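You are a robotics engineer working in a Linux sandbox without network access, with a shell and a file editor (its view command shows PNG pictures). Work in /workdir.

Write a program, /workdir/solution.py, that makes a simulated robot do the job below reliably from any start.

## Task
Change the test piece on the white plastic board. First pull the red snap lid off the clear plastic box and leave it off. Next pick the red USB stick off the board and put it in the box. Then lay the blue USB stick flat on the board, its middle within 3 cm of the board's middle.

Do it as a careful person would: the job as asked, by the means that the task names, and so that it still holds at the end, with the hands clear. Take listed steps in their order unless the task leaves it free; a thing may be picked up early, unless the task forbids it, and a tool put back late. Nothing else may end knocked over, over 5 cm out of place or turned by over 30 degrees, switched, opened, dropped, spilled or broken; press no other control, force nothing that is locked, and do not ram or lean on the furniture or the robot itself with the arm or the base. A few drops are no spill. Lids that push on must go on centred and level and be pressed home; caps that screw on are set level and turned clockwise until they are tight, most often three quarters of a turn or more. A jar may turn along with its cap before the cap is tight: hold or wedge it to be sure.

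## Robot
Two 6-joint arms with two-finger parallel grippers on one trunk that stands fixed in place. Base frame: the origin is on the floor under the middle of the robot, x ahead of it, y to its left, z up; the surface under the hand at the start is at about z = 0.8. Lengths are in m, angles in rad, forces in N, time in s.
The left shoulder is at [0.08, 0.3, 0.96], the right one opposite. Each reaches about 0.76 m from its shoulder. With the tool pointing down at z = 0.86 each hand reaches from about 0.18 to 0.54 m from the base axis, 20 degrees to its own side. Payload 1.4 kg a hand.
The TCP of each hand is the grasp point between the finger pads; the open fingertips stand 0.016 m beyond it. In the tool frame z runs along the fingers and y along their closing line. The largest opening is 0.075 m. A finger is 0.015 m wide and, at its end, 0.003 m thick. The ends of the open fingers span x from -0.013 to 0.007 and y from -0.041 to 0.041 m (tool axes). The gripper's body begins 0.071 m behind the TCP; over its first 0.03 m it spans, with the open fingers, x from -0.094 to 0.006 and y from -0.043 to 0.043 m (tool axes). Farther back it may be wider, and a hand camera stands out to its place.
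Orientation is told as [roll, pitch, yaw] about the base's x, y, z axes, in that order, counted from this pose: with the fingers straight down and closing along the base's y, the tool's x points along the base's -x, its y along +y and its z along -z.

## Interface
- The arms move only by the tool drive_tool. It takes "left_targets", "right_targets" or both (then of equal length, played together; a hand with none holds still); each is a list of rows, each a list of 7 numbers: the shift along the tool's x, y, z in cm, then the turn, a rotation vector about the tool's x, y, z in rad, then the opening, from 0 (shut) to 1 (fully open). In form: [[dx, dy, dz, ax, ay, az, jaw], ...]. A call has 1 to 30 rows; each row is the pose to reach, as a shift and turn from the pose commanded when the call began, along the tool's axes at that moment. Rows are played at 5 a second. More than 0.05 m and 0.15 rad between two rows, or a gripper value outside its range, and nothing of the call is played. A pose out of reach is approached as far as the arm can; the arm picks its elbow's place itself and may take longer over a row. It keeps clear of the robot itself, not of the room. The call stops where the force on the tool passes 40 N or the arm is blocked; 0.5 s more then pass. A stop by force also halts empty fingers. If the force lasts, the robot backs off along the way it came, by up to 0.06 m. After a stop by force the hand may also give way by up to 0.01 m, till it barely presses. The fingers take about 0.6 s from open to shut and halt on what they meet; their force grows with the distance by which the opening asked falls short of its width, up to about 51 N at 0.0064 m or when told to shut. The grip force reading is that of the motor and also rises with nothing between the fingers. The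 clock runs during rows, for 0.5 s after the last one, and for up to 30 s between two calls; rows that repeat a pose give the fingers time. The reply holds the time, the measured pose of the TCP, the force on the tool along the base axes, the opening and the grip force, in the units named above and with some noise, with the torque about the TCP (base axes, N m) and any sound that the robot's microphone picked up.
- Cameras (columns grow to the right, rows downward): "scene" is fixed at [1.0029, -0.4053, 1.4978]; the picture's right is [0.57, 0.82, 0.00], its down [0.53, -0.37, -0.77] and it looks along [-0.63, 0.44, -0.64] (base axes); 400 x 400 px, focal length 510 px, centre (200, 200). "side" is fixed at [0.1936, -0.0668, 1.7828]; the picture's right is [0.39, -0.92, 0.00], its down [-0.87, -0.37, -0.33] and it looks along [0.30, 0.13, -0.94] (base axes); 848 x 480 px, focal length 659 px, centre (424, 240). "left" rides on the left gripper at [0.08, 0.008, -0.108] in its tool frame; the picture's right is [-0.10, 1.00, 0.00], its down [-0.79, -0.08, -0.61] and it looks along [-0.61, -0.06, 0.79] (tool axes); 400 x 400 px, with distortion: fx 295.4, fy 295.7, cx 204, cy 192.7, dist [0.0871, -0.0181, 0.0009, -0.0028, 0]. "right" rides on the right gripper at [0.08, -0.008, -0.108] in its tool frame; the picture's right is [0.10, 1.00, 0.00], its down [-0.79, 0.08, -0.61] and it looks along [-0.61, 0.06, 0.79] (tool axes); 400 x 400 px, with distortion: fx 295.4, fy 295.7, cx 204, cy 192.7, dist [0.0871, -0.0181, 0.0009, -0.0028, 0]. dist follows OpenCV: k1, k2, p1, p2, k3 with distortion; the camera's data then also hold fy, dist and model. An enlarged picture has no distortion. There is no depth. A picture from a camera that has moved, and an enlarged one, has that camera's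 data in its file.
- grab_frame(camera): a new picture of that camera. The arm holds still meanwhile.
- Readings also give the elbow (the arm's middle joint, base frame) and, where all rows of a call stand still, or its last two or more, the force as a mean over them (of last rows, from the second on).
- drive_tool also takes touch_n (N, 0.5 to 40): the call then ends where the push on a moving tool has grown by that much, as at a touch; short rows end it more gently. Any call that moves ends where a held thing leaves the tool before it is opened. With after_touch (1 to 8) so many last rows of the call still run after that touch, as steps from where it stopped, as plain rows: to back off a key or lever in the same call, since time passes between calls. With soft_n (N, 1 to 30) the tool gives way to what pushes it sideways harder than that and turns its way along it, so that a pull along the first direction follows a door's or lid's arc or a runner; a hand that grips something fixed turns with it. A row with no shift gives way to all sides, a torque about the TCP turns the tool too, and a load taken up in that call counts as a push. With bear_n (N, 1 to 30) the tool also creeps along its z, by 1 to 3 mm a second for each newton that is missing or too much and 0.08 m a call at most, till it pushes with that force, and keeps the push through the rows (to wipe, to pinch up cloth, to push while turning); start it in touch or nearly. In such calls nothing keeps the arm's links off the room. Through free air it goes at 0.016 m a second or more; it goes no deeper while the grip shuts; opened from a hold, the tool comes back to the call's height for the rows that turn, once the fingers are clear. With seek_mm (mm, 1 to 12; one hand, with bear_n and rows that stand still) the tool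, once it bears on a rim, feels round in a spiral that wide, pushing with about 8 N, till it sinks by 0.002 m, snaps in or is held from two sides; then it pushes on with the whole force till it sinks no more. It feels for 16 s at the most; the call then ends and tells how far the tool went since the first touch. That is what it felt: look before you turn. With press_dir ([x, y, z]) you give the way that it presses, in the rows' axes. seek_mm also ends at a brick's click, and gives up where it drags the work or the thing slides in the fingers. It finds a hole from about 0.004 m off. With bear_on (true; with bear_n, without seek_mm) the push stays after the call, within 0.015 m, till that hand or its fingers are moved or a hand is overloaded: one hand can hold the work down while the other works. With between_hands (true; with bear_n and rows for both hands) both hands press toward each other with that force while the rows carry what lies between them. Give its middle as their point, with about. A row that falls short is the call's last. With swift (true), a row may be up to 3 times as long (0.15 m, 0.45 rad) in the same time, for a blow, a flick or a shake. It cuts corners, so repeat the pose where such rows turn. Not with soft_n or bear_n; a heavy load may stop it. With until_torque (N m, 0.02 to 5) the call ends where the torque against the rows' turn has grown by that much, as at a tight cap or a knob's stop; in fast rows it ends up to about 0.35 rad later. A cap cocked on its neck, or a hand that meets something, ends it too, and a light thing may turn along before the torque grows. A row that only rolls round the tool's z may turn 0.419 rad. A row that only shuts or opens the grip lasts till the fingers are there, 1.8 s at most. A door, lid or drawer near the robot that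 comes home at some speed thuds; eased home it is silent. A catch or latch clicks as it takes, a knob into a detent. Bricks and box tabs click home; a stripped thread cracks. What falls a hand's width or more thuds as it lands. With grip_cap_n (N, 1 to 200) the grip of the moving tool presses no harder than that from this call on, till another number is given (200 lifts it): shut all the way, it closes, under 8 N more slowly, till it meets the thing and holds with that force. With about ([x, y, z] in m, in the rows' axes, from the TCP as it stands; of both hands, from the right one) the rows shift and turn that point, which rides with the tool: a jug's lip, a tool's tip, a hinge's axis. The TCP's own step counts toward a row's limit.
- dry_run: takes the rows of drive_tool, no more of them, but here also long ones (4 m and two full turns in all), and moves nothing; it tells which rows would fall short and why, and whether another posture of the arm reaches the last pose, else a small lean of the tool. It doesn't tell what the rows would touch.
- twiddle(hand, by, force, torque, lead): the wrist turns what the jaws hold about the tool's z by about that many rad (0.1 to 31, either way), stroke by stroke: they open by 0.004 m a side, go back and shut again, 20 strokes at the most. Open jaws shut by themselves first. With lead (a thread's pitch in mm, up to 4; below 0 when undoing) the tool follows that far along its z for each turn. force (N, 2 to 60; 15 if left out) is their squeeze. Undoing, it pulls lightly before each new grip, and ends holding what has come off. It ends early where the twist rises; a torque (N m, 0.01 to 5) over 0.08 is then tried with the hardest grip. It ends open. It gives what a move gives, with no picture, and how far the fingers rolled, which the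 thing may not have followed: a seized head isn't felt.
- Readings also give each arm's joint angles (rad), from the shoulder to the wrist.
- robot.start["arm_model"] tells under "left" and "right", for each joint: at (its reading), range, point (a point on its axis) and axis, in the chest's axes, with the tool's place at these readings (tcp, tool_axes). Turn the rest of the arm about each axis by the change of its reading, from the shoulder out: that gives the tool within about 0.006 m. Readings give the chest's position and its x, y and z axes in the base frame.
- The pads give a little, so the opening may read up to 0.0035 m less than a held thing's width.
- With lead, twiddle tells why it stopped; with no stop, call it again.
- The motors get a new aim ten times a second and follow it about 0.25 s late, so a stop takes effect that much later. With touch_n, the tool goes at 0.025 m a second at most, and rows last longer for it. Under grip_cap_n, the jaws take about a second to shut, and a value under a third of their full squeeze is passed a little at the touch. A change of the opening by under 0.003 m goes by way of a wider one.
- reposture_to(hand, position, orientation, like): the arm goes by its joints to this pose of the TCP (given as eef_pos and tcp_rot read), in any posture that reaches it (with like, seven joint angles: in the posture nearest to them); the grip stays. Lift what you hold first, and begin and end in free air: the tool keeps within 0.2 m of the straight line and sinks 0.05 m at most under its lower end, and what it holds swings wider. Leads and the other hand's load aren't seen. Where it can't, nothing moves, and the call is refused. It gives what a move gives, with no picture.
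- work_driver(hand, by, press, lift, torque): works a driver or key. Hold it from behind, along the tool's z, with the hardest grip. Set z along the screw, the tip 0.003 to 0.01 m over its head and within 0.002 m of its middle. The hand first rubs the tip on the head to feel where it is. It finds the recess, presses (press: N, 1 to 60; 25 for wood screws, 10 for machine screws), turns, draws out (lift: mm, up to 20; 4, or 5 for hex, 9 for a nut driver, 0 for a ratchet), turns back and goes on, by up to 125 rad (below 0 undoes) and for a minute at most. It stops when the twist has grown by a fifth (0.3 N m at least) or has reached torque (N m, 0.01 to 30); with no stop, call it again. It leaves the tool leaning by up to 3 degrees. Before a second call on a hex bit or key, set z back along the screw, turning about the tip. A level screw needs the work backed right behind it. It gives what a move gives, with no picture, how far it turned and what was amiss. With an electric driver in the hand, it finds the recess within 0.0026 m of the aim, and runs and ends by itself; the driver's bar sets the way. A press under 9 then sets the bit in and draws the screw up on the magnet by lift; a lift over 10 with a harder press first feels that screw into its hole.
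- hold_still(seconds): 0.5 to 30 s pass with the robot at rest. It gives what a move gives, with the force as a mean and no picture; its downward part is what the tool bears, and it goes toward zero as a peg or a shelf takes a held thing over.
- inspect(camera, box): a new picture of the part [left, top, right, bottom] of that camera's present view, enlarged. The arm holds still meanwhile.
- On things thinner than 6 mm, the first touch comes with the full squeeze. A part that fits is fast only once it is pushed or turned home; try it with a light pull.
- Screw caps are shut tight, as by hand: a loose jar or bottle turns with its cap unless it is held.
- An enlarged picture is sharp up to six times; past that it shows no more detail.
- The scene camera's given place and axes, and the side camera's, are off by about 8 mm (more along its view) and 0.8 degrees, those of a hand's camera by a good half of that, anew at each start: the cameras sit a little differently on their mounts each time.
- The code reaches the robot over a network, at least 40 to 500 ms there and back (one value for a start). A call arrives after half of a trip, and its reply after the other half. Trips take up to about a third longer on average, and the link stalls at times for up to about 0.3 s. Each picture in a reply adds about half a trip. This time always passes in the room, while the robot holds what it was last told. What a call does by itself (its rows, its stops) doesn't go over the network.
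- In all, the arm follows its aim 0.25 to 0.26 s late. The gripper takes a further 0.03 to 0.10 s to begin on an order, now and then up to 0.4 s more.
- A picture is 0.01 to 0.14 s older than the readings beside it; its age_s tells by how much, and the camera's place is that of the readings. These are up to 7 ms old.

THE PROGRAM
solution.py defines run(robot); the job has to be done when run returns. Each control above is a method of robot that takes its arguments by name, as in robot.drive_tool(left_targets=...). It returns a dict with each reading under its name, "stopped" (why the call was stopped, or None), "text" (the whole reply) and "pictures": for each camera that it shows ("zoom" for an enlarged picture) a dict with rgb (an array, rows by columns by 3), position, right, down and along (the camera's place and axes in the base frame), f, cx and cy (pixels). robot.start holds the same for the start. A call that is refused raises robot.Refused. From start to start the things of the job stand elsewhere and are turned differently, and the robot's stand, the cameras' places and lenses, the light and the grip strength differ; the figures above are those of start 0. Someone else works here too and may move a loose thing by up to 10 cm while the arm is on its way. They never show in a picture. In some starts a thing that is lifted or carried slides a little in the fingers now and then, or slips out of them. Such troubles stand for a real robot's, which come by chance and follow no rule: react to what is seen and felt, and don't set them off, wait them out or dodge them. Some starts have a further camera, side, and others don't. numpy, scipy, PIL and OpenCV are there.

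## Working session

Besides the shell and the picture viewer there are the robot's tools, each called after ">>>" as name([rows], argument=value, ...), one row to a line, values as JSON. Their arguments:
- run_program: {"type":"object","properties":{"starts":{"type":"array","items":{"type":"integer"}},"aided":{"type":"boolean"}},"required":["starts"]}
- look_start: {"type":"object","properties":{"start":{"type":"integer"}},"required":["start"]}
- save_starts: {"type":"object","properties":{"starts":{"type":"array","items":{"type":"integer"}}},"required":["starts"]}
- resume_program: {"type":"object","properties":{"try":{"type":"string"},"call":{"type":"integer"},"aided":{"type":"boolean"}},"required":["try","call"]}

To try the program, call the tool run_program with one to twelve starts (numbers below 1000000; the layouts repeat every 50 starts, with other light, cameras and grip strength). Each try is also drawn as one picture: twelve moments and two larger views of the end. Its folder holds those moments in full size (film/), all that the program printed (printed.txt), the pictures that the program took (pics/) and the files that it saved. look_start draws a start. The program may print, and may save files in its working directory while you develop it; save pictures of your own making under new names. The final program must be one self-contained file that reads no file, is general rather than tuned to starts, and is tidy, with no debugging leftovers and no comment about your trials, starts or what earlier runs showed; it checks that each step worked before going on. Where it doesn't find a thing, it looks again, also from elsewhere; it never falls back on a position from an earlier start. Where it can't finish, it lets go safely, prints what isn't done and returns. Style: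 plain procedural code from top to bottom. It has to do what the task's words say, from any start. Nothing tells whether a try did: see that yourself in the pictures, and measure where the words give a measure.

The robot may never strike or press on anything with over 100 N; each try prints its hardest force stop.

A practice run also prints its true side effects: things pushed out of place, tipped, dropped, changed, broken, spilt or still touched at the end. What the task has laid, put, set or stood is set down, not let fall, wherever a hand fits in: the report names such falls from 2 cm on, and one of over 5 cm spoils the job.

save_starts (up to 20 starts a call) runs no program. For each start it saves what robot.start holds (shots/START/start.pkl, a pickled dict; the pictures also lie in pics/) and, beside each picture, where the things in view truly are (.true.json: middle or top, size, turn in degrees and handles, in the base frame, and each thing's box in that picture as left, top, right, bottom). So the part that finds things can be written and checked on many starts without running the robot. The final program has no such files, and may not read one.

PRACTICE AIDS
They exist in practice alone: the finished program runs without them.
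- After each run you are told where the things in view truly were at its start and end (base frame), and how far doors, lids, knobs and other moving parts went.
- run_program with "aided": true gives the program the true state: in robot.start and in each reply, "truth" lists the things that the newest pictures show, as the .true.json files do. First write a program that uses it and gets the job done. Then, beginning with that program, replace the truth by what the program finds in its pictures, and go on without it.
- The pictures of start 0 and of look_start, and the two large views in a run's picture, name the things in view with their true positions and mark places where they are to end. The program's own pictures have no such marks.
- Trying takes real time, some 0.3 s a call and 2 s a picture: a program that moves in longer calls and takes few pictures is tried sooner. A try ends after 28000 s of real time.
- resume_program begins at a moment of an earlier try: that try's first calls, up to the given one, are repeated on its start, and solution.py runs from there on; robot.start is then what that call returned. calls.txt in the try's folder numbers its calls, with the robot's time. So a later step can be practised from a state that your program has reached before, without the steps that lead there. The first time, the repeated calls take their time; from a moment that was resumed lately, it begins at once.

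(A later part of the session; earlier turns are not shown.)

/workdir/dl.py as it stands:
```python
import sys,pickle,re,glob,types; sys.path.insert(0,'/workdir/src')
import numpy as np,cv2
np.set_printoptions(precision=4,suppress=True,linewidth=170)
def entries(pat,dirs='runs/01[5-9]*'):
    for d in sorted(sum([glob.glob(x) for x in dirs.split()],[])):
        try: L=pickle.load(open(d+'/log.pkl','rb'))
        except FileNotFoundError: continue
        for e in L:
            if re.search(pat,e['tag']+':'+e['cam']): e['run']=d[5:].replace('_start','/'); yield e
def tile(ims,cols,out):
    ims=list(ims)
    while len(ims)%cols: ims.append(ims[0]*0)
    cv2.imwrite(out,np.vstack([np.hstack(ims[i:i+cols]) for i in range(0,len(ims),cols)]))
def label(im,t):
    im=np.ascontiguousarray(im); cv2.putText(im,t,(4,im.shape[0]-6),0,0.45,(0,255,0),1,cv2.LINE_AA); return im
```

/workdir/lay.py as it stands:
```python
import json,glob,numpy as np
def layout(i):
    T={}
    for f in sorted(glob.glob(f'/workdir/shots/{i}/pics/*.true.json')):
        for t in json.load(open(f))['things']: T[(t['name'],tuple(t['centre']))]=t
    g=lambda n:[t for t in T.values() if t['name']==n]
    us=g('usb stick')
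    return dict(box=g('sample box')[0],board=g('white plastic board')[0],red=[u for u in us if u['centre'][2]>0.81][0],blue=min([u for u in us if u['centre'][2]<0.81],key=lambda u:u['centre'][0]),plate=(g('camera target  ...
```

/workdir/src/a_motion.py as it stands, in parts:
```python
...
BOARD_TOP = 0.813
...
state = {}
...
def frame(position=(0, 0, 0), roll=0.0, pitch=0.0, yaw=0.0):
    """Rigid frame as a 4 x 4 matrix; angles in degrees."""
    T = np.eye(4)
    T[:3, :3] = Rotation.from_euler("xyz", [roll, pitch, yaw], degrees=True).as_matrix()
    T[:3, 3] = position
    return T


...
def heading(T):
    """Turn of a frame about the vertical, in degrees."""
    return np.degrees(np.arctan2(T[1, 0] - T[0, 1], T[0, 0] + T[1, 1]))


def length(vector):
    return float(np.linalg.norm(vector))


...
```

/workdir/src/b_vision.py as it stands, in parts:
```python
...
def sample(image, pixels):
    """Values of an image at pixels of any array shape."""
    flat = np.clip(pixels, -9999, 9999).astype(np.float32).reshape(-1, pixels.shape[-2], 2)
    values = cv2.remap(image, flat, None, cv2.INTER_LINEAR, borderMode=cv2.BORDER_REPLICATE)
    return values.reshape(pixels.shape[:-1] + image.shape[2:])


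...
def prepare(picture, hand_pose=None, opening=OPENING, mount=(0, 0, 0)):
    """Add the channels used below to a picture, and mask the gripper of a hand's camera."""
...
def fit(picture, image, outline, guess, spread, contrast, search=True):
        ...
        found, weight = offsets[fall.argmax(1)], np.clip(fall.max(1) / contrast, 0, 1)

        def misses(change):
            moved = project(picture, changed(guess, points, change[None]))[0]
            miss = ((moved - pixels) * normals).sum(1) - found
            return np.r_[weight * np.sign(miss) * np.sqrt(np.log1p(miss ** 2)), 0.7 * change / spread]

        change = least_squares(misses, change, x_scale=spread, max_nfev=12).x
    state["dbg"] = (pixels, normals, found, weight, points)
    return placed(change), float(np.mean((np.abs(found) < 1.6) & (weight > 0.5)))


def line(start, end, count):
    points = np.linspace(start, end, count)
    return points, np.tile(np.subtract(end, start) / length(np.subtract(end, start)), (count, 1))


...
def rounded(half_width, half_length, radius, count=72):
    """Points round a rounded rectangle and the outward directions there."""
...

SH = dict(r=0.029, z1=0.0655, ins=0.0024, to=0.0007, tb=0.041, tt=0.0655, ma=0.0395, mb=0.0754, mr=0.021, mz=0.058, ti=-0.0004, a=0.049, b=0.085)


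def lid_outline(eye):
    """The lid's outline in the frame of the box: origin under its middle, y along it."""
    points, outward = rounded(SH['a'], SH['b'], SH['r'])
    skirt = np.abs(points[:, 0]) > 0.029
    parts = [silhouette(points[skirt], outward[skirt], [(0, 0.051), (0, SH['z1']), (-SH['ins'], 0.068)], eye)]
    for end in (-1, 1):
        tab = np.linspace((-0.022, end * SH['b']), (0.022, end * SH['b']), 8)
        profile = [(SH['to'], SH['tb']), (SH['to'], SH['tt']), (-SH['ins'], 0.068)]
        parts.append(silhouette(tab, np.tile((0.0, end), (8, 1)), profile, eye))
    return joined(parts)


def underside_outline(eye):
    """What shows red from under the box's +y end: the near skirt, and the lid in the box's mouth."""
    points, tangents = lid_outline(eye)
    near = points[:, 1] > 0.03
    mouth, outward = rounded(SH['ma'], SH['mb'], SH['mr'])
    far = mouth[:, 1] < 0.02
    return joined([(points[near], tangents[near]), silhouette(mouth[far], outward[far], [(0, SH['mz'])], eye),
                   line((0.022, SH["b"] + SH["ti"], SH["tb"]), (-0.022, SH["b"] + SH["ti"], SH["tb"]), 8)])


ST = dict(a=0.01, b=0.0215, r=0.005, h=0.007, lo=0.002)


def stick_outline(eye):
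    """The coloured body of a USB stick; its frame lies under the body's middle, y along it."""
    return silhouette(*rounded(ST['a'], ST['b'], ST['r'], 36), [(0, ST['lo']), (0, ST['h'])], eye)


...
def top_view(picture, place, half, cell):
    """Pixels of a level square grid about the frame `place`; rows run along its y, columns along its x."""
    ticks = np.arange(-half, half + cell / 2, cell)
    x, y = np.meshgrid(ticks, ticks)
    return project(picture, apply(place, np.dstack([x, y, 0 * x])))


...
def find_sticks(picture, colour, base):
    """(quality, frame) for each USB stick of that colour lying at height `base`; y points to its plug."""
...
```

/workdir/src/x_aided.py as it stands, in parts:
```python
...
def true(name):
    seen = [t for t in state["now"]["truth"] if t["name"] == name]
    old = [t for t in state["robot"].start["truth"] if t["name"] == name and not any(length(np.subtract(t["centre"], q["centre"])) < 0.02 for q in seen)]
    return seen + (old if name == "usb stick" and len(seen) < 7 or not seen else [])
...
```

View /workdir/start0/pics/000_scene.png

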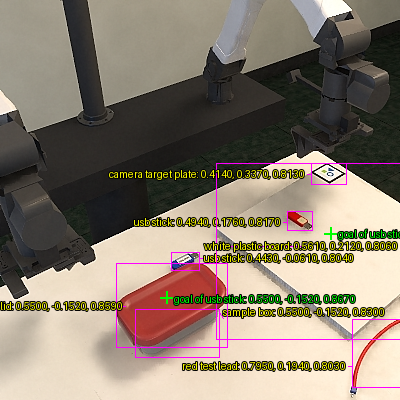

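```bash
cd /workdir && cat t.py; ls v | tail -30; ls shots/0 shots/0/pics; python - <<'E'
import pickle
n=0
for i in range(60):
    s=pickle.load(open(f'shots/{i}/start.pkl','rb'))
    if 'side' not in s['pictures']: print(i,'no side')
print(s['pictures'].keys(), s['pictures']['scene'].keys())
E
```

```text
from dv import *
from lay import layout
ims=[]
def crop(pic,T):
    px=top_view(pic,T,0.045,0.0005); return sample(pic['rgb'],px)[:,:,::-1]
for i in range(0,10):
    s=pickle.load(open(f'shots/{i}/start.pkl','rb')); L=layout(i)
    for cam in ('scene','side'):
        pic=prepare(s['pictures'][cam])
        for n in ('blue','red'):
            ims.append(label(crop(pic,frame(np.add(L[n]['centre'],(0,0,0.004)),yaw=L[n]['yaw']-90)),f'{i}{cam}'))
ims=ims[0::4]+ims[1::4]+ims[2::4]+ims[3::4]
for e in entries('^(red|redR|blue)_(hi|mid|lo)','runs/016_start8 runs/016_start35 runs/016_start12'):
    pic=prep(e); c='red' if 'red' in e['tag'] else 'blue'; F=find_sticks(pic,c,BOARD_TOP if c=='red' else TABLE)
    if F:
        q,T=max(F,key=lambda f:f[0]); im=crop(pic,T@frame((0,0,0.007))).copy(); cv2.rectangle(im,(70,47),(110,133),(0,255,0),1); ims.append(label(im,f"{e['tag']} {q:.2f}"))
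    else: ims.append(label(cv2.resize(pic['rgb'][:,:,::-1],(181,181)),e['tag']))
tile(ims,10,'v/a.png')
a.png
b.png
scene0.png
scene1.png
side0.png
shots/0:
pics
start.pkl

shots/0/pics:
000_left.json
000_left.png
000_left.true.json
000_right.json
000_right.png
000_right.true.json
000_scene.json
000_scene.png
000_scene.true.json
000_side.json
000_side.png
000_side.true.json
dict_keys(['scene', 'right', 'left', 'side']) dict_keys(['position', 'right', 'down', 'along', 'f', 'cx', 'cy', 'age_s', 'rgb'])
```

>>> save_starts(starts=[100,151,202,253,304,1005,2006,12307,54308,99909,123410,234511,345612,456713,567814,678915,789016,890117,901218,999919])

```text
shots/100: start.pkl, pics/000_scene.true.json, pics/000_right.true.json, pics/000_left.true.json, pics/000_side.true.json
shots/151: start.pkl, pics/000_scene.true.json, pics/000_right.true.json, pics/000_left.true.json, pics/000_side.true.json
shots/202: start.pkl, pics/000_scene.true.json, pics/000_right.true.json, pics/000_left.true.json, pics/000_side.true.json
shots/253: start.pkl, pics/000_scene.true.json, pics/000_right.true.json, pics/000_left.true.json, pics/000_side.true.json
shots/304: start.pkl, pics/000_scene.true.json, pics/000_right.true.json, pics/000_left.true.json, pics/000_side.true.json
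shots/1005: start.pkl, pics/000_scene.true.json, pics/000_right.true.json, pics/000_left.true.json, pics/000_side.true.json
shots/2006: start.pkl, pics/000_scene.true.json, pics/000_right.true.json, pics/000_left.true.json, pics/000_side.true.json
shots/12307: start.pkl, pics/000_scene.true.json, pics/000_right.true.json, pics/000_left.true.json, pics/000_side.true.json
shots/54308: start.pkl, pics/000_scene.true.json, pics/000_right.true.json, pics/000_left.true.json, pics/000_side.true.json
shots/99909: start.pkl, pics/000_scene.true.json, pics/000_right.true.json, pics/000_left.true.json, pics/000_side.true.json
shots/123410: start.pkl, pics/000_scene.true.json, pics/000_right.true.json, pics/000_left.true.json, pics/000_side.true.json
shots/234511: start.pkl, pics/000_scene.true.json, pics/000_right.true.json, pics/000_left.true.json, pics/000_side.true.json
shots/345612: start.pkl, pics/000_scene.true.json, pics/000_right.true.json, pics/000_left.true.json, pics/000_side.true.json
shots/456713: start.pkl, pics/000_scene.true.json, pics/000_right.true.json, pics/000_left.true.json, pics/000_side.true.json
shots/567814: start.pkl, pics/000_scene.true.json, pics/000_right.true.json, pics/000_left.true.json, pics/000_side.true.json
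shots/678915: start.pkl, pics/000_scene.true.json, pics/000_right.true.json, pics/000_left.true.json, pics/000_side.true.json
shots/789016: start.pkl, pics/000_scene.true.json, pics/000_right.true.json, pics/000_left.true.json, pics/000_side.true.json
shots/890117: start.pkl, pics/000_scene.true.json, pics/000_right.true.json, pics/000_left.true.json, pics/000_side.true.json
shots/901218: start.pkl, pics/000_scene.true.json, pics/000_right.true.json, pics/000_left.true.json, pics/000_side.true.json
shots/999919: start.pkl, pics/000_scene.true.json, pics/000_right.true.json, pics/000_left.true.json, pics/000_side.true.json
```

```bash
cd /workdir && cat > t.py <<'E'
from dv import *
from lay import layout
ims=[]
for i in range(0,20):
    s=pickle.load(open(f'shots/{i}/start.pkl','rb')); L=layout(i)
    pic=prepare(s['pictures']['scene'])
    B=frame((*L['board']['centre'][:2],BOARD_TOP))
    px=top_view(pic,B,0.27,0.0017)
    im=sample(pic['rgb'],px)[:,:,::-1].astype(np.float32)
    im*=sample(pic['clear'],px)[:,:,None]
    im=np.clip((im-110)*255/145,0,255).astype(np.uint8)
    ims.append(label(im[::-1].copy(),f'{i}'))
tile(ims,5,'v/a.png')
E
python t.py
```

```text
(no output)
```

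View /workdir/v/a.png

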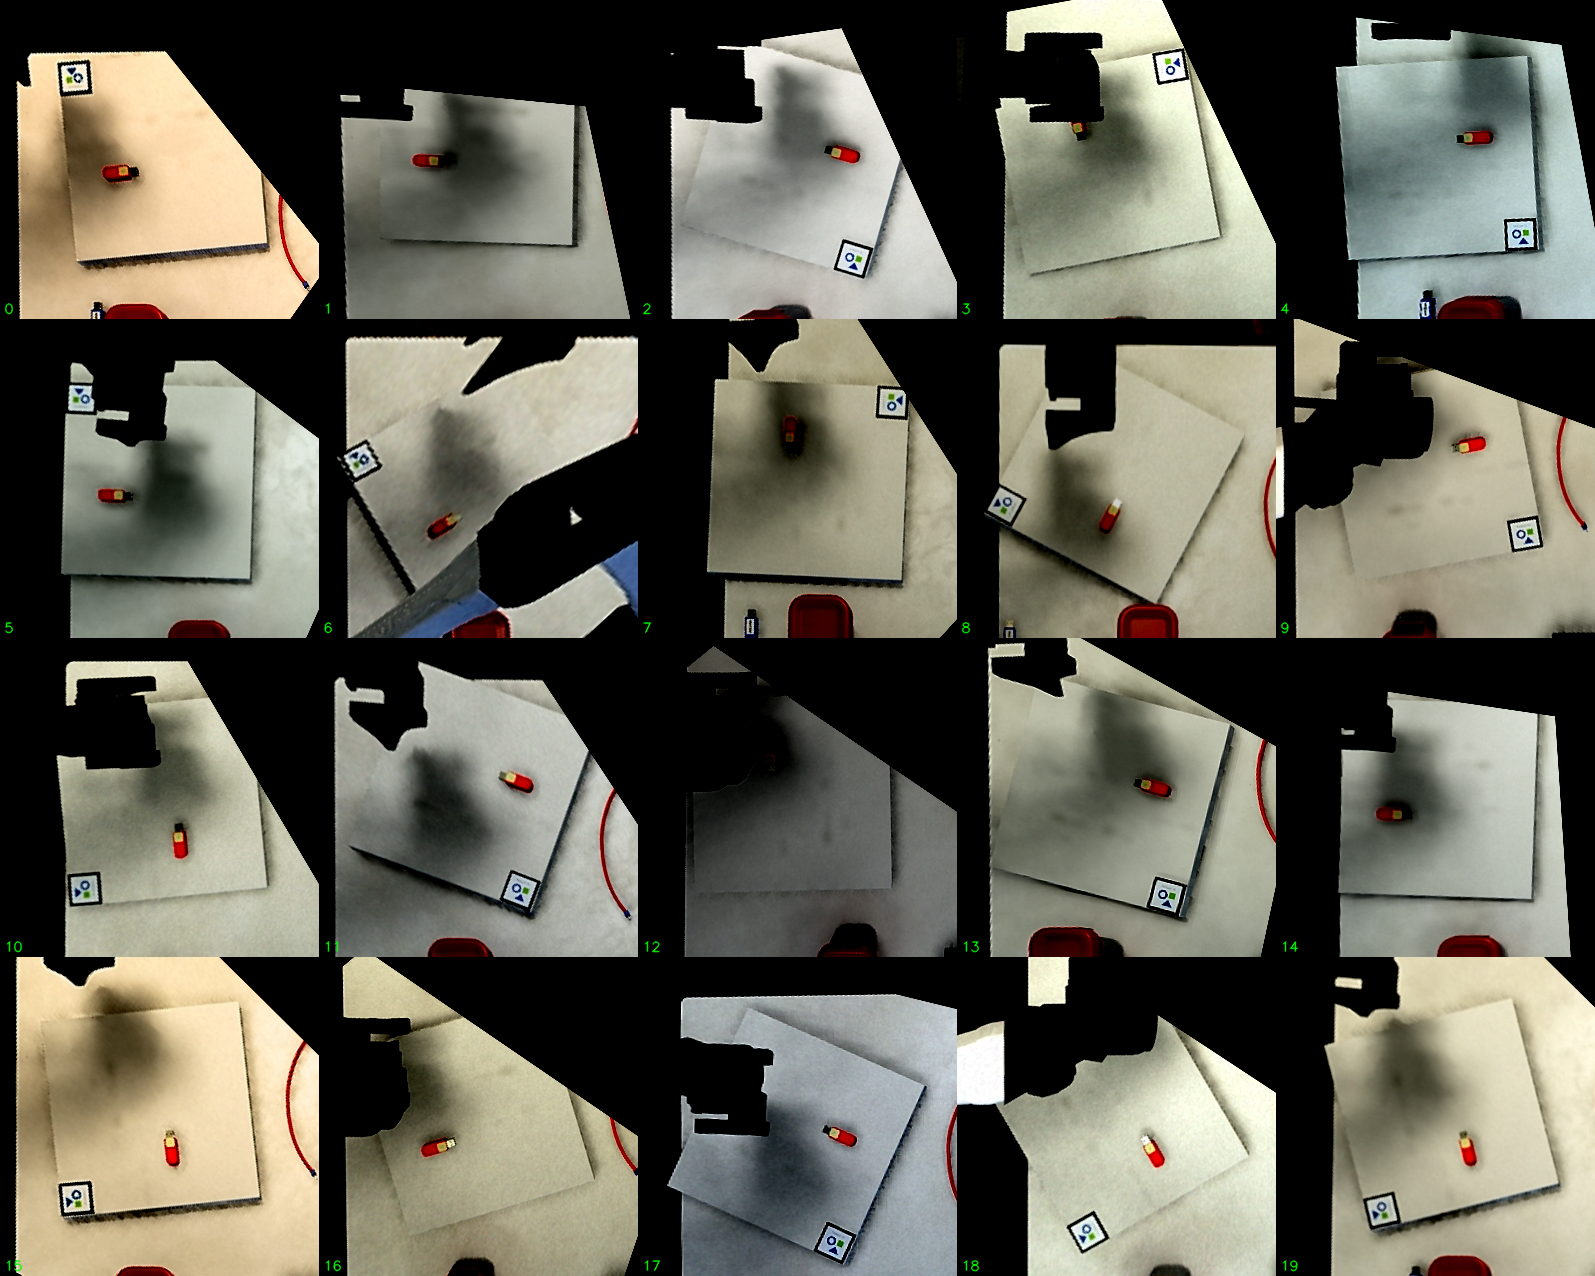

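```bash
cd /workdir && python - <<'E'
s=open('src/b_vision.py').read()
# inline shape constants
s=s.replace('''SH = dict(r=0.029, z1=0.0655, ins=0.0024, to=0.0007, tb=0.041, tt=0.0655, ma=0.0395, mb=0.0754, mr=0.021, mz=0.058, ti=-0.0004, a=0.049, b=0.085)


''','')
s=s.replace("rounded(SH['a'], SH['b'], SH['r'])","rounded(0.049, 0.085, 0.029)")
s=s.replace("[(0, 0.051), (0, SH['z1']), (-SH['ins'], 0.068)]","[(0, 0.051), (0, 0.0655), (-0.0024, 0.068)]")
s=s.replace("np.linspace((-0.022, end * SH['b']), (0.022, end * SH['b']), 8)","np.linspace((-0.022, end * 0.085), (0.022, end * 0.085), 8)")
s=s.replace("[(SH['to'], SH['tb']), (SH['to'], SH['tt']), (-SH['ins'], 0.068)]","[(0.0007, 0.041), (0.0007, 0.0655), (-0.0024, 0.068)]")
s=s.replace("rounded(SH['ma'], SH['mb'], SH['mr'])","rounded(0.0395, 0.0754, 0.021)").replace("[(0, SH['mz'])]","[(0, 0.058)]")
s=s.replace('''line((0.022, SH["b"] + SH["ti"], SH["tb"]), (-0.022, SH["b"] + SH["ti"], SH["tb"]), 8)''','line((0.022, 0.0846, 0.041), (-0.022, 0.0846, 0.041), 8)')
s=s.replace('''ST = dict(a=0.01, b=0.0215, r=0.005, h=0.007, lo=0.002)


''','')
s=s.replace("rounded(ST['a'], ST['b'], ST['r'], 36), [(0, ST['lo']), (0, ST['h'])]","rounded(0.01, 0.0225, 0.005, 36), [(0, 0.002), (0, 0.007)]")
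s=s.replace('''    state["dbg"] = (pixels, normals, found, weight, points)\n''','')
s+='''

def find_board(picture, near):
    """(quality, frame) of the board, whose middle lies within 0.2 m of `near`.

    It is white on white, so every place and turn is scored by the faint steps in brightness
    along its four edges, and by the black-framed plate in one of its corners.
    """
    cell, half, side, corner, reach = 0.002, 0.4, 82, 68, 100
    best = (-np.inf, 0.0, None)
    for yaw in np.arange(-45, 45, 1.25):
        place = frame((near[0], near[1], BOARD_TOP), yaw=yaw)
        pixels = top_view(picture, place, half, cell)
        light = sample(picture["light"], pixels)
        shown = cv2.erode(sample(picture["clear"], pixels), np.ones((5, 5))) > 0.99

        def window(image, dx, dy):
            x, y = len(image) // 2 + dx, len(image) // 2 + dy
            return image[y - reach:y + reach + 1, x - reach:x + reach + 1]

        support = []
        for axis in (1, 0):
            smooth = cv2.blur(light, (1, 9) if axis else (9, 1))
            at = {k: np.roll(smooth, -k, axis) for k in (-12, -4, -1, 1, 4, 12)}
            fall = (at[-1] - at[1]) - 0.25 * (at[-4] - at[4])
            edges = 0
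            for end in (-1, 1):
                step = np.tanh(end * fall / 0.012) * shown * (at[-4 * end] > -0.7)
                step *= np.where(step < 0, 0.5, np.where(at[12 * end] > -0.8, 1.0, 0.35))
                step = cv2.blur(step.astype(np.float32), (1, 2 * side) if axis else (2 * side, 1))
                edges = edges + window(step, end * side * axis, end * side * (1 - axis))
            support.append(edges)
        bars = []
        for axis in (1, 0):
            dark = np.minimum(np.roll(light, 3, axis), np.roll(light, -3, axis) + 1.0) - light
            dark = [np.minimum(np.roll(light, 3 * end, axis) - light, 0.4) / 0.4 * shown for end in (-1, 1)]
            for end, bar in zip((-1, 1), dark):
                bars.append(np.roll(cv2.blur(bar, (1, 21) if axis else (21, 1)), -12 * end, axis))
        plate = np.clip(np.min(bars, 0), 0, 1)
        plate = np.max([window(plate, dx, dy) for dx in (-corner, corner) for dy in (-corner, corner)], 0)
        score = support[0] + support[1] + plate
        row, column = np.unravel_index(score.argmax(), score.shape)
        if score[row, column] > best[0]:
            quality = min(support[0][row, column], support[1][row, column]) + 0.5 * plate[row, column]
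            best = (score[row, column], quality, place @ frame(((column - reach) * cell, (row - reach) * cell, 0)), support[0][row, column], support[1][row, column], plate[row, column])
    return best[1:]
'''
open('src/b_vision.py','w').write(s)
E
cat > t.py <<'E'
from dv import *
from lay import layout
import time,os,sys
ids=sorted(map(int,os.listdir('shots')))
cam=sys.argv[1]
for i in ids:
    s=pickle.load(open(f'shots/{i}/start.pkl','rb')); L=layout(i)
    pic=prepare(s['pictures'][cam]); t0=time.time()
    q,B,*r=find_board(pic,(0.45,0.17))
    F=find_sticks(pic,'red',BOARD_TOP); F=[f for f in F if length(f[1][:2,3]-L['red']['centre'][:2])<0.06]
    e=B[:2,3]-L['board']['centre'][:2]
    rel_=''
    if F:
        T=max(F,key=lambda f:f[0])[1]; y=np.radians(L['red']['yaw'])
        rel_=(1000*(e-(T[:2,3]-L['red']['centre'][:2]))).round()
    print(i,cam,f'q={q:.2f}',np.round(r,2),(1000*e).round(),round((heading(B)-L['board']['yaw']+45)%90-45,1),rel_,f'{time.time()-t0:.1f}s', 'BAD' if length(e)>0.04 else '')
E
export OMP_NUM_THREADS=1; (python t.py scene > o1.txt & python t.py side > o2.txt; wait); paste o1.txt o2.txt | column -t -s$'\t'
```

```text
bash: column: command not found
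```

```bash
cd /workdir && paste o1.txt o2.txt | sed 's/  */ /g; s/scene//; s/side//'
```

```text
0  q=0.96 [0.96 1. 0. ] [ 5. -17.] 1.2 [ 5. -26.] 1.4s 	0  q=1.08 [1.95 1. 0.16] [-4. -5.] 0.0 [3. 1.] 1.4s 
1  q=0.87 [0.87 0.94 0. ] [ 1. 24.] 0.8 [ 9. -1.] 1.3s 	1  q=0.96 [1.71 0.96 0. ] [-1. -2.] -0.5 [ 4. -4.] 1.3s 
2  q=1.30 [0.99 1.16 0.61] [5. 1.] -0.2 [-1. 0.] 1.3s 	2  q=1.76 [1.34 1.28 0.96] [ 9. -0.] -0.2 [-3. -2.] 1.3s 
3  q=0.99 [0.5 1.21 0.99] [-14. -0.] 0.2 1.2s 	3  q=1.16 [1.16 1.46 0. ] [ 9. -4.] 0.2 [-0. -4.] 1.3s 
4  q=1.45 [0.95 1.5 1. ] [2. 3.] -0.5 [-5. 0.] 1.3s 	4  q=1.36 [1. 1.35 0.73] [ 0. -8.] 0.8 [-4. -2.] 1.3s 
5  q=1.07 [0.58 1.19 0.97] [-4. -4.] -0.5 [-1. -2.] 1.3s 	5  q=1.15 [1.23 1.15 0. ] [-3. 3.] 0.8 [ 3. -1.] 1.2s 
6  q=0.70 [0.7 0.84 0. ] [ 14. -74.] -1.2 [ 31. -48.] 1.3s BAD	6  q=0.53 [1.33 0.03 1. ] [-6. 4.] 1.2 [-0. 7.] 1.3s 
7  q=1.27 [1.07 1.05 0.42] [18. -1.] -0.5 [-0. -4.] 1.2s 	7  q=1.08 [0.58 0.85 1. ] [ -4. -12.] -0.5 [ 1. -3.] 1.3s 
8  q=1.52 [1.04 1.26 0.95] [-4. 9.] -0.8 [1. 1.] 1.3s 	8  q=1.59 [1.15 1.73 0.88] [12. 0.] 0.5 [1. 3.] 1.3s 
9  q=1.16 [0.66 0.79 1. ] [-6. 16.] 0.0 [-3. -0.] 1.2s 	9  q=2.01 [1.72 1.52 0.99] [13. 12.] 0.0 [-4. -1.] 1.3s 
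10  q=0.47 [-0.01 0.96 0.97] [-7. -5.] 1.2 [-7. 3.] 1.3s 	10  q=1.14 [1.14 1.58 0. ] [ 3. -2.] 0.0 [1. 3.] 1.3s 
11  q=0.87 [0.69 0.37 1. ] [-10. 17.] 0.0 [-3. -1.] 1.2s 	11  q=1.48 [1.53 1.09 0.79] [-4. 2.] 1.2 [-4. -0.] 1.4s 
12  q=0.44 [0.44 0.9 0. ] [-5. 7.] 0.2 [ 4. -6.] 1.4s 	12  q=1.83 [1.4 1.33 1. ] [-9. -1.] 0.2 [ 2. -3.] 1.3s 
13  q=1.15 [0.78 0.69 0.92] [-10. -2.] 0.0 [-3. -6.] 1.6s 	13  q=1.30 [0.8 1.35 1. ] [-7. -0.] 0.0 [-4. -1.] 1.4s 
14  q=1.02 [1.02 1.26 0. ] [ 3. -2.] -0.5 [ 3. -1.] 1.4s 	14  q=1.28 [1.28 1.46 0. ] [ 2. -10.] 0.8 [ 3. -3.] 1.6s 
15  q=1.03 [1.03 1.05 0. ] [ 1. -9.] 0.2 [ 15. -14.] 1.4s 	15  q=1.43 [1.7 0.93 1. ] [ 3. -3.] 0.2 [-0. 3.] 1.4s 
16  q=1.00 [1. 1.26 0. ] [-6. 2.] 0.2 [4. 4.] 1.2s 	16  q=1.58 [1.52 1.28 0.61] [-5. 3.] -1.0 [ 3. -1.] 1.4s 
17  q=0.82 [0.98 0.32 1. ] [ -3. -33.] 0.0 [-3. -1.] 1.2s 	17  q=1.68 [1.36 1.23 0.9 ] [-11. -4.] 1.2 [-4. 0.] 1.3s 
18  q=1.06 [0.85 0.72 0.68] [ 2. -9.] -1.0 [-1. 4.] 1.3s 	18  q=1.56 [1.35 1.69 0.41] [ 2. -9.] -1.0 [-0. 2.] 1.4s 
19  q=1.59 [1.27 1.11 0.95] [10. 4.] -1.2 [-1. 1.] 1.3s 	19  q=1.48 [1.36 1.45 0.25] [ 3. -5.] 0.0 [-2. 2.] 1.3s 
20  q=1.38 [1.4 1.38 0. ] [-11. -7.] 0.5 [ 2. -1.] 1.2s 	20  q=0.95 [1.38 0.95 0. ] [16. -9.] 0.5 [ 9. -14.] 1.4s 
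21  q=0.47 [-0.01 0.54 0.95] [ -6. -10.] 0.5 [-10. -2.] 1.3s 	21  q=1.67 [1.25 1.17 1. ] [-5. 3.] -0.8 [0. 3.] 1.3s 
22  q=1.22 [0.8 0.96 0.84] [-12. -14.] -0.5 [-3. -2.] 1.2s 	22  q=1.58 [1.08 1.25 1. ] [-12. -1.] -0.5 [-3. -2.] 1.4s 
23  q=0.94 [0.94 1.42 0. ] [ -1. -12.] -0.8 [21. 5.] 1.3s 	23  q=1.70 [1.26 1.2 1. ] [ 3. -9.] -0.8 [3. 2.] 1.3s 
24  q=1.29 [0.94 0.91 0.77] [ 2. -13.] 1.0 [-4. 1.] 1.2s 	24  q=1.48 [1.72 0.99 0.98] [ -8. -10.] 1.0 [-3. -1.] 1.3s 
25  q=0.82 [0.82 1.44 0. ] [-5. -6.] 0.0 [ 3. -2.] 1.3s 	25  q=1.34 [1.55 1.28 0.14] [8. 8.] 0.0 [ 4. -0.] 1.3s 
26  q=1.03 [0.74 0.55 0.96] [ 4. -5.] 0.8 [7. 2.] 1.2s 	26  q=1.59 [1.35 1.35 0.5 ] [3. 8.] -0.5 [ 2. -2.] 1.3s 
27  q=0.70 [0.46 1.41 0.48] [ 2. 16.] -1.0 [ 0. -3.] 1.3s 	27  q=1.36 [1.37 0.87 0.97] [ -6. -11.] 0.2 [-1. -4.] 1.4s 
28  q=1.41 [0.91 1. 1. ] [1. 6.] 0.5 [-3. 4.] 1.2s 	28  q=1.29 [0.81 1.67 0.97] [-5. -9.] 0.5 [-2. 2.] 1.3s 
29  q=0.74 [0.74 0.94 0. ] [11. 1.] -1.0 [20. -3.] 1.3s 	29  q=0.73 [0.56 1.03 0.34] [-13. 1.] -1.0 [-0. -3.] 1.5s 
30  q=0.69 [0.67 1.27 0.03] [-5. 14.] 0.5 [ 4. -1.] 1.3s 	30  q=1.38 [1.39 1.14 0.48] [-4. 0.] 0.5 [ 4. -0.] 1.4s 
31  q=0.73 [0.25 1. 0.96] [-12. 1.] 1.0 [ 4. -6.] 1.3s 	31  q=0.95 [0.95 1.41 0. ] [-6. -9.] 1.0 [-1. -4.] 1.5s 
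32  q=1.08 [1.25 1.08 0. ] [-9. -9.] 0.2 [-2. -1.] 1.4s 	32  q=0.95 [0.95 1.23 0. ] [ 7. 10.] 0.2 [-0. -4.] 1.3s 
33  q=1.09 [0.59 0.65 0.99] [-25. -12.] -0.2 [ 1. -6.] 1.4s 	33  q=1.01 [1.42 0.52 0.98] [8. 5.] -0.2 [-4. -4.] 1.4s 
34  q=1.11 [1.11 1.36 0. ] [12. -9.] 0.8 [-1. 2.] 1.2s 	34  q=1.21 [0.71 1.3 1. ] [ -9. -12.] -0.5 [-5. 1.] 1.3s 
35  q=0.85 [1.51 0.85 0. ] [-13. 11.] -0.5 [ 6. -4.] 1.3s 	35  q=1.35 [1.51 1.35 0.01] [ 5. -7.] 0.8 [ 4. -1.] 1.3s 
36  q=1.72 [1.42 1.22 1. ] [-4. -0.] -1.2 [ 2. -4.] 1.2s 	36  q=1.02 [1.02 1.77 0. ] [12. 9.] 0.0 [ 1. -3.] 1.3s 
37  q=1.14 [1.28 0.64 0.99] [14. -6.] 0.2 [-2. 4.] 1.3s 	37  q=0.93 [0.43 1.52 1. ] [ 7. 17.] 0.2 [-3. -1.] 1.3s 
38  q=0.70 [0.95 0.69 0.01] [-7. 13.] 0.5 [ 1. -8.] 1.3s 	38  q=1.14 [1.28 1.14 0. ] [ 0. -8.] 0.5 [ 1. -3.] 1.3s 
39  q=0.52 [0.48 1.09 0.08] [ -3. -11.] 1.0 [-1. 5.] 1.4s 	39  q=1.56 [1.06 1.41 1. ] [-4. 2.] -0.2 [-0. 2.] 1.3s 
40  q=0.90 [0.98 0.9 0. ] [-31. -11.] 1.5 [16. -9.] 1.3s 	40  q=1.46 [1.12 0.96 1. ] [1. 4.] 0.2 [ 1. -0.] 1.3s 
41  q=0.73 [0.79 0.71 0.03] [4. 8.] -0.8 [5. 6.] 1.4s 	41  q=1.94 [1.62 1.67 0.65] [8. 2.] 0.5 [0. 4.] 1.3s 
42  q=1.76 [1.82 1.76 0. ] [ -1. -20.] 1.2 [-1. 2.] 1.2s 	42  q=1.84 [1.49 1.49 0.71] [1. 3.] 0.0 [-1. 6.] 1.3s 
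43  q=1.04 [1.04 1.35 0. ] [ -5. -16.] -0.2 [ 4. -0.] 1.3s 	43  q=1.60 [1.21 1.34 0.78] [10. 6.] -0.2 [3. 1.] 1.3s 
44  q=1.02 [0.54 1.24 0.97] [-2. 2.] 0.0 [-2. 3.] 1.3s 	44  q=1.56 [1.06 1.16 1. ] [-1. 10.] 0.0 [-3. 3.] 1.2s 
45  q=0.59 [0.59 1.3 0. ] [-1. 8.] -1.0 [4. 2.] 1.3s 	45  q=1.03 [1.69 1.03 0. ] [ 3. -7.] 0.2 [ 3. -2.] 1.3s 
46  q=1.41 [1.41 1.51 0. ] [-21. -6.] -1.0 [ 7. -6.] 1.2s 	46  q=0.91 [1.03 0.91 0. ] [-16. -1.] 0.2 [ 1. -4.] 1.2s 
47  q=0.78 [0.78 1.26 0. ] [18. -4.] -0.2 [0. 1.] 1.3s 	47  q=0.89 [0.79 1.54 0.22] [-1. 2.] -0.2 [ 3. -5.] 1.3s 
48  q=1.06 [0.85 0.56 1. ] [16. -1.] -1.0 [2. 5.] 1.2s 	48  q=1.18 [1.66 0.68 1. ] [ -3. -14.] 0.2 [-2. 5.] 1.3s 
49  q=0.79 [1.27 0.79 0. ] [-10. 7.] -0.5 [ 8. -3.] 1.3s 	49  q=1.40 [1.54 1.37 0.05] [ 1. -11.] -0.5 [ 2. -4.] 1.4s 
50  q=0.97 [1.4 0.97 0. ] [ -5. -18.] 1.2 [ 11. -16.] 1.2s 	50  q=1.09 [1.75 1.09 0. ] [ 4. -8.] 0.0 [ 3. -1.] 1.4s 
51  q=0.86 [1.14 0.86 0. ] [2. 4.] 0.8 [ 4. -3.] 1.2s 	51  q=1.07 [1.79 1.07 0. ] [-12. 12.] 0.8 [ 4. -1.] 1.4s 
52  q=0.70 [0.85 0.31 0.78] [ 1. -11.] -0.2 [-4. -5.] 1.2s 	52  q=1.86 [1.72 1.37 0.99] [-1. -6.] -0.2 [-4. 0.] 1.4s 
53  q=0.71 [0.67 1.42 0.08] [-1. 3.] 0.2 [ 2. -4.] 1.3s 	53  q=1.32 [1.32 1.56 0. ] [ 4. -1.] 0.2 [ 1. -5.] 1.3s 
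54  q=0.98 [0.48 1.4 1. ] [ 20. -10.] -0.5 [-5. -0.] 1.3s 	54  q=1.55 [1.05 1.08 1. ] [-10. -0.] 0.8 [-3. -2.] 1.4s 
55  q=1.23 [1.2 1.53 0.05] [9. 7.] -0.5 [ 4. -1.] 1.5s 	55  q=1.31 [1.35 1.31 0. ] [-1. -1.] 0.8 [ 3. -2.] 1.4s 
56  q=0.74 [0.79 0.74 0. ] [ 0. -20.] -1.2 [ 2. -4.] 1.3s 	56  q=1.27 [1.47 1.27 0. ] [3. 5.] 0.0 [2. 2.] 1.4s 
57  q=1.18 [1.1 0.9 0.55] [ 2. -18.] -0.5 [0. 2.] 1.5s 	57  q=0.63 [0.22 1.16 0.81] [13. -0.] 0.8 [ 2. -5.] 1.3s 
58  q=1.40 [1.05 1.46 0.71] [-15. 1.] 0.5 [0. 3.] 1.3s 	58  q=1.38 [0.89 1.51 0.97] [ 5. -1.] -0.8 [2. 3.] 1.4s 
59  q=0.99 [0.49 0.62 1. ] [ 7. -10.] 0.0 [-2. -6.] 1.4s 	59  q=1.24 [1.71 0.74 1. ] [-10. -3.] 0.0 [-4. -3.] 1.4s 
100  q=1.12 [1.35 1.12 0. ] [ -9. -13.] 0.0 [ 8. -27.] 1.3s 	100  q=1.11 [1.67 0.92 0.39] [-5. 3.] 0.0 [2. 1.] 1.4s 
151  q=1.05 [1.05 1.72 0. ] [-4. -6.] 0.8 [2. 0.] 1.4s 	151  q=1.19 [1.83 1.19 0. ] [-2. 2.] -0.5 [ 2. -2.] 1.4s 
202  q=1.13 [1.29 1.13 0. ] [-0. 4.] 1.0 [-1. 1.] 1.3s 	202  q=1.30 [1.65 0.8 1. ] [0. 6.] -0.2 [-3. -0.] 1.4s 
253  q=1.29 [1.13 1.32 0.33] [-5. 1.] 1.5 [ 2. -3.] 1.4s 	253  q=1.46 [0.99 1.24 0.93] [-3. 16.] 0.2 [ 2. -2.] 1.4s 
304  q=1.27 [0.83 1.04 0.89] [ -4. -16.] -0.5 [-4. -1.] 1.3s 	304  q=1.07 [1.07 1.25 0. ] [ 4. -7.] 0.8 [-4. -0.] 1.4s 
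1005  q=0.66 [0.66 0.99 0. ] [-5. -1.] 0.8 [17. -5.] 1.4s 	1005  q=1.08 [1.07 1.14 0.02] [ -2. -18.] -0.5 [ 1. -2.] 1.3s 
2006  q=0.75 [0.75 1.14 0. ] [42. -6.] -1.2 [ 8. -14.] 1.3s BAD	2006  q=1.39 [1.69 1.39 0. ] [-1. -9.] 0.0 [3. 2.] 1.4s 
12307  q=0.88 [0.87 1.58 0.03] [ 5. 14.] -0.5 [ 0. -1.] 1.4s 	12307  q=1.08 [1.24 1.07 0.01] [-7. 10.] 0.8 [-2. -1.] 1.3s 
54308  q=0.82 [0.99 0.33 0.98] [ 6. -8.] -0.8 [2. 2.] 1.3s 	54308  q=1.81 [1.41 1.62 0.8 ] [-5. -2.] 0.5 [0. 3.] 1.4s 
99909  q=1.09 [1.05 0.59 1. ] [16. -2.] 0.0 [-2. -3.] 1.3s 	99909  q=1.62 [1.72 1.56 0.11] [5. 0.] 0.0 [-5. -1.] 1.5s 
123410  q=0.28 [0.28 1.11 0. ] [12. 4.] -1.2 [21. 8.] 1.3s 	123410  q=1.05 [0.6 0.74 0.91] [-2. 6.] 0.0 [1. 2.] 1.4s 
234511  q=1.12 [0.67 0.83 0.9 ] [ 3. 10.] 0.0 [-4. 4.] 1.3s 	234511  q=1.60 [1.75 1.24 0.71] [-0. 7.] 0.0 [-3. 2.] 1.4s 
345612  q=0.88 [0.48 1.07 0.8 ] [ 1. 13.] 0.2 [ 4. -5.] 1.3s 	345612  q=1.48 [1.24 1.45 0.48] [ 7. -3.] 0.2 [ 0. -2.] 1.4s 
456713  q=1.05 [0.55 0.85 0.99] [ 5. -5.] -1.2 [-3. 1.] 1.4s 	456713  q=1.66 [1.32 1.31 0.7 ] [1. 6.] 0.0 [-3. 1.] 1.6s 
567814  q=0.73 [0.73 1.19 0. ] [-5. -3.] 0.8 [ 2. -1.] 1.5s 	567814  q=1.17 [1.22 1.17 0. ] [-1. 3.] 0.8 [ 4. -0.] 1.4s 
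678915  q=1.11 [1.54 1.11 0. ] [-10. -0.] 0.2 [-0. 3.] 1.3s 	678915  q=1.29 [1.12 1.04 0.49] [ 5. 10.] 0.2 [-2. 7.] 1.3s 
789016  q=1.04 [1.24 1.04 0. ] [7. 6.] 0.2 [3. 2.] 1.4s 	789016  q=1.61 [1.92 1.22 0.78] [0. 2.] 0.2 [3. 2.] 1.3s 
890117  q=1.37 [0.87 0.92 1. ] [ 4. 15.] 0.0 [-2. 0.] 1.5s 	890117  q=1.37 [1.28 1.05 0.66] [ 0. -3.] 0.0 [-2. 1.] 1.2s 
901218  q=0.73 [0.73 1.1 0. ] [10. -6.] 0.2 [-3. 2.] 1.4s 	901218  q=1.70 [1.31 1.2 1. ] [ 6. -8.] -1.0 [-2. 4.] 1.4s 
999919  q=0.84 [0.84 0.9 0. ] [-3. 1.] 0.0 [1. 5.] 1.3s 	999919  q=1.60 [1.1 1.3 0.99] [-6. -2.] 0.0 [-3. 1.] 1.3s 
```

```bash
cd /workdir && cat > t.py <<'E'
from dv import *
from lay import layout
import json
ims=[]
for i in (1,5,7,22,33,41):
    s=pickle.load(open(f'shots/{i}/start.pkl','rb')); L=layout(i)
    for cam in ('scene','side'):
        pic=prepare(s['pictures'][cam])
        px=top_view(pic,frame((0.6,-0.15,0.805)),0.42,0.0021)
        im=(sample(pic['rgb'],px)[:,:,::-1]*sample(pic['clear'],px)[:,:,None]).astype(np.uint8)
        ims.append(label(im[::-1].copy(),f'{i}{cam}'))
tile(ims,4,'v/a.png')
for t in json.load(open('shots/5/pics/000_side.true.json'))['things']: print(t['name'],t['centre'],t.get('size'))
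E
python t.py
```

```text
sample box [0.5, -0.105, 0.83] [0.162, 0.09, 0.061]
usb stick [0.339, 0.202, 0.817] [0.057, 0.02, 0.009]
usb stick [0.384, -0.138, 0.804] [0.057, 0.02, 0.009]
white plastic board [0.41, 0.23, 0.806] [0.328, 0.331, 0.013]
camera target plate [0.278, 0.372, 0.813] [0.054, 0.054, 0.002]
lid [0.5, -0.105, 0.859] [0.17, 0.098, 0.017]
usb stick [0.69, -0.285, 0.804] [0.057, 0.02, 0.009]
dowel pin [0.714, -0.211, 0.829] [0.01, 0.01, 0.05]
dowel pin [0.714, -0.159, 0.829] [0.01, 0.01, 0.05]
usb stick [0.745, -0.29, 0.804] [0.057, 0.02, 0.009]
red test lead [0.745, 0.244, 0.803] None
pin stand [0.74, -0.185, 0.809] [0.09, 0.09, 0.018]
usb stick [0.75, -0.385, 0.804] [0.057, 0.02, 0.009]
dowel pin [0.766, -0.211, 0.829] [0.01, 0.01, 0.05]
dowel pin [0.766, -0.159, 0.829] [0.01, 0.01, 0.05]
usb stick [0.8, -0.285, 0.804] [0.057, 0.02, 0.009]
```

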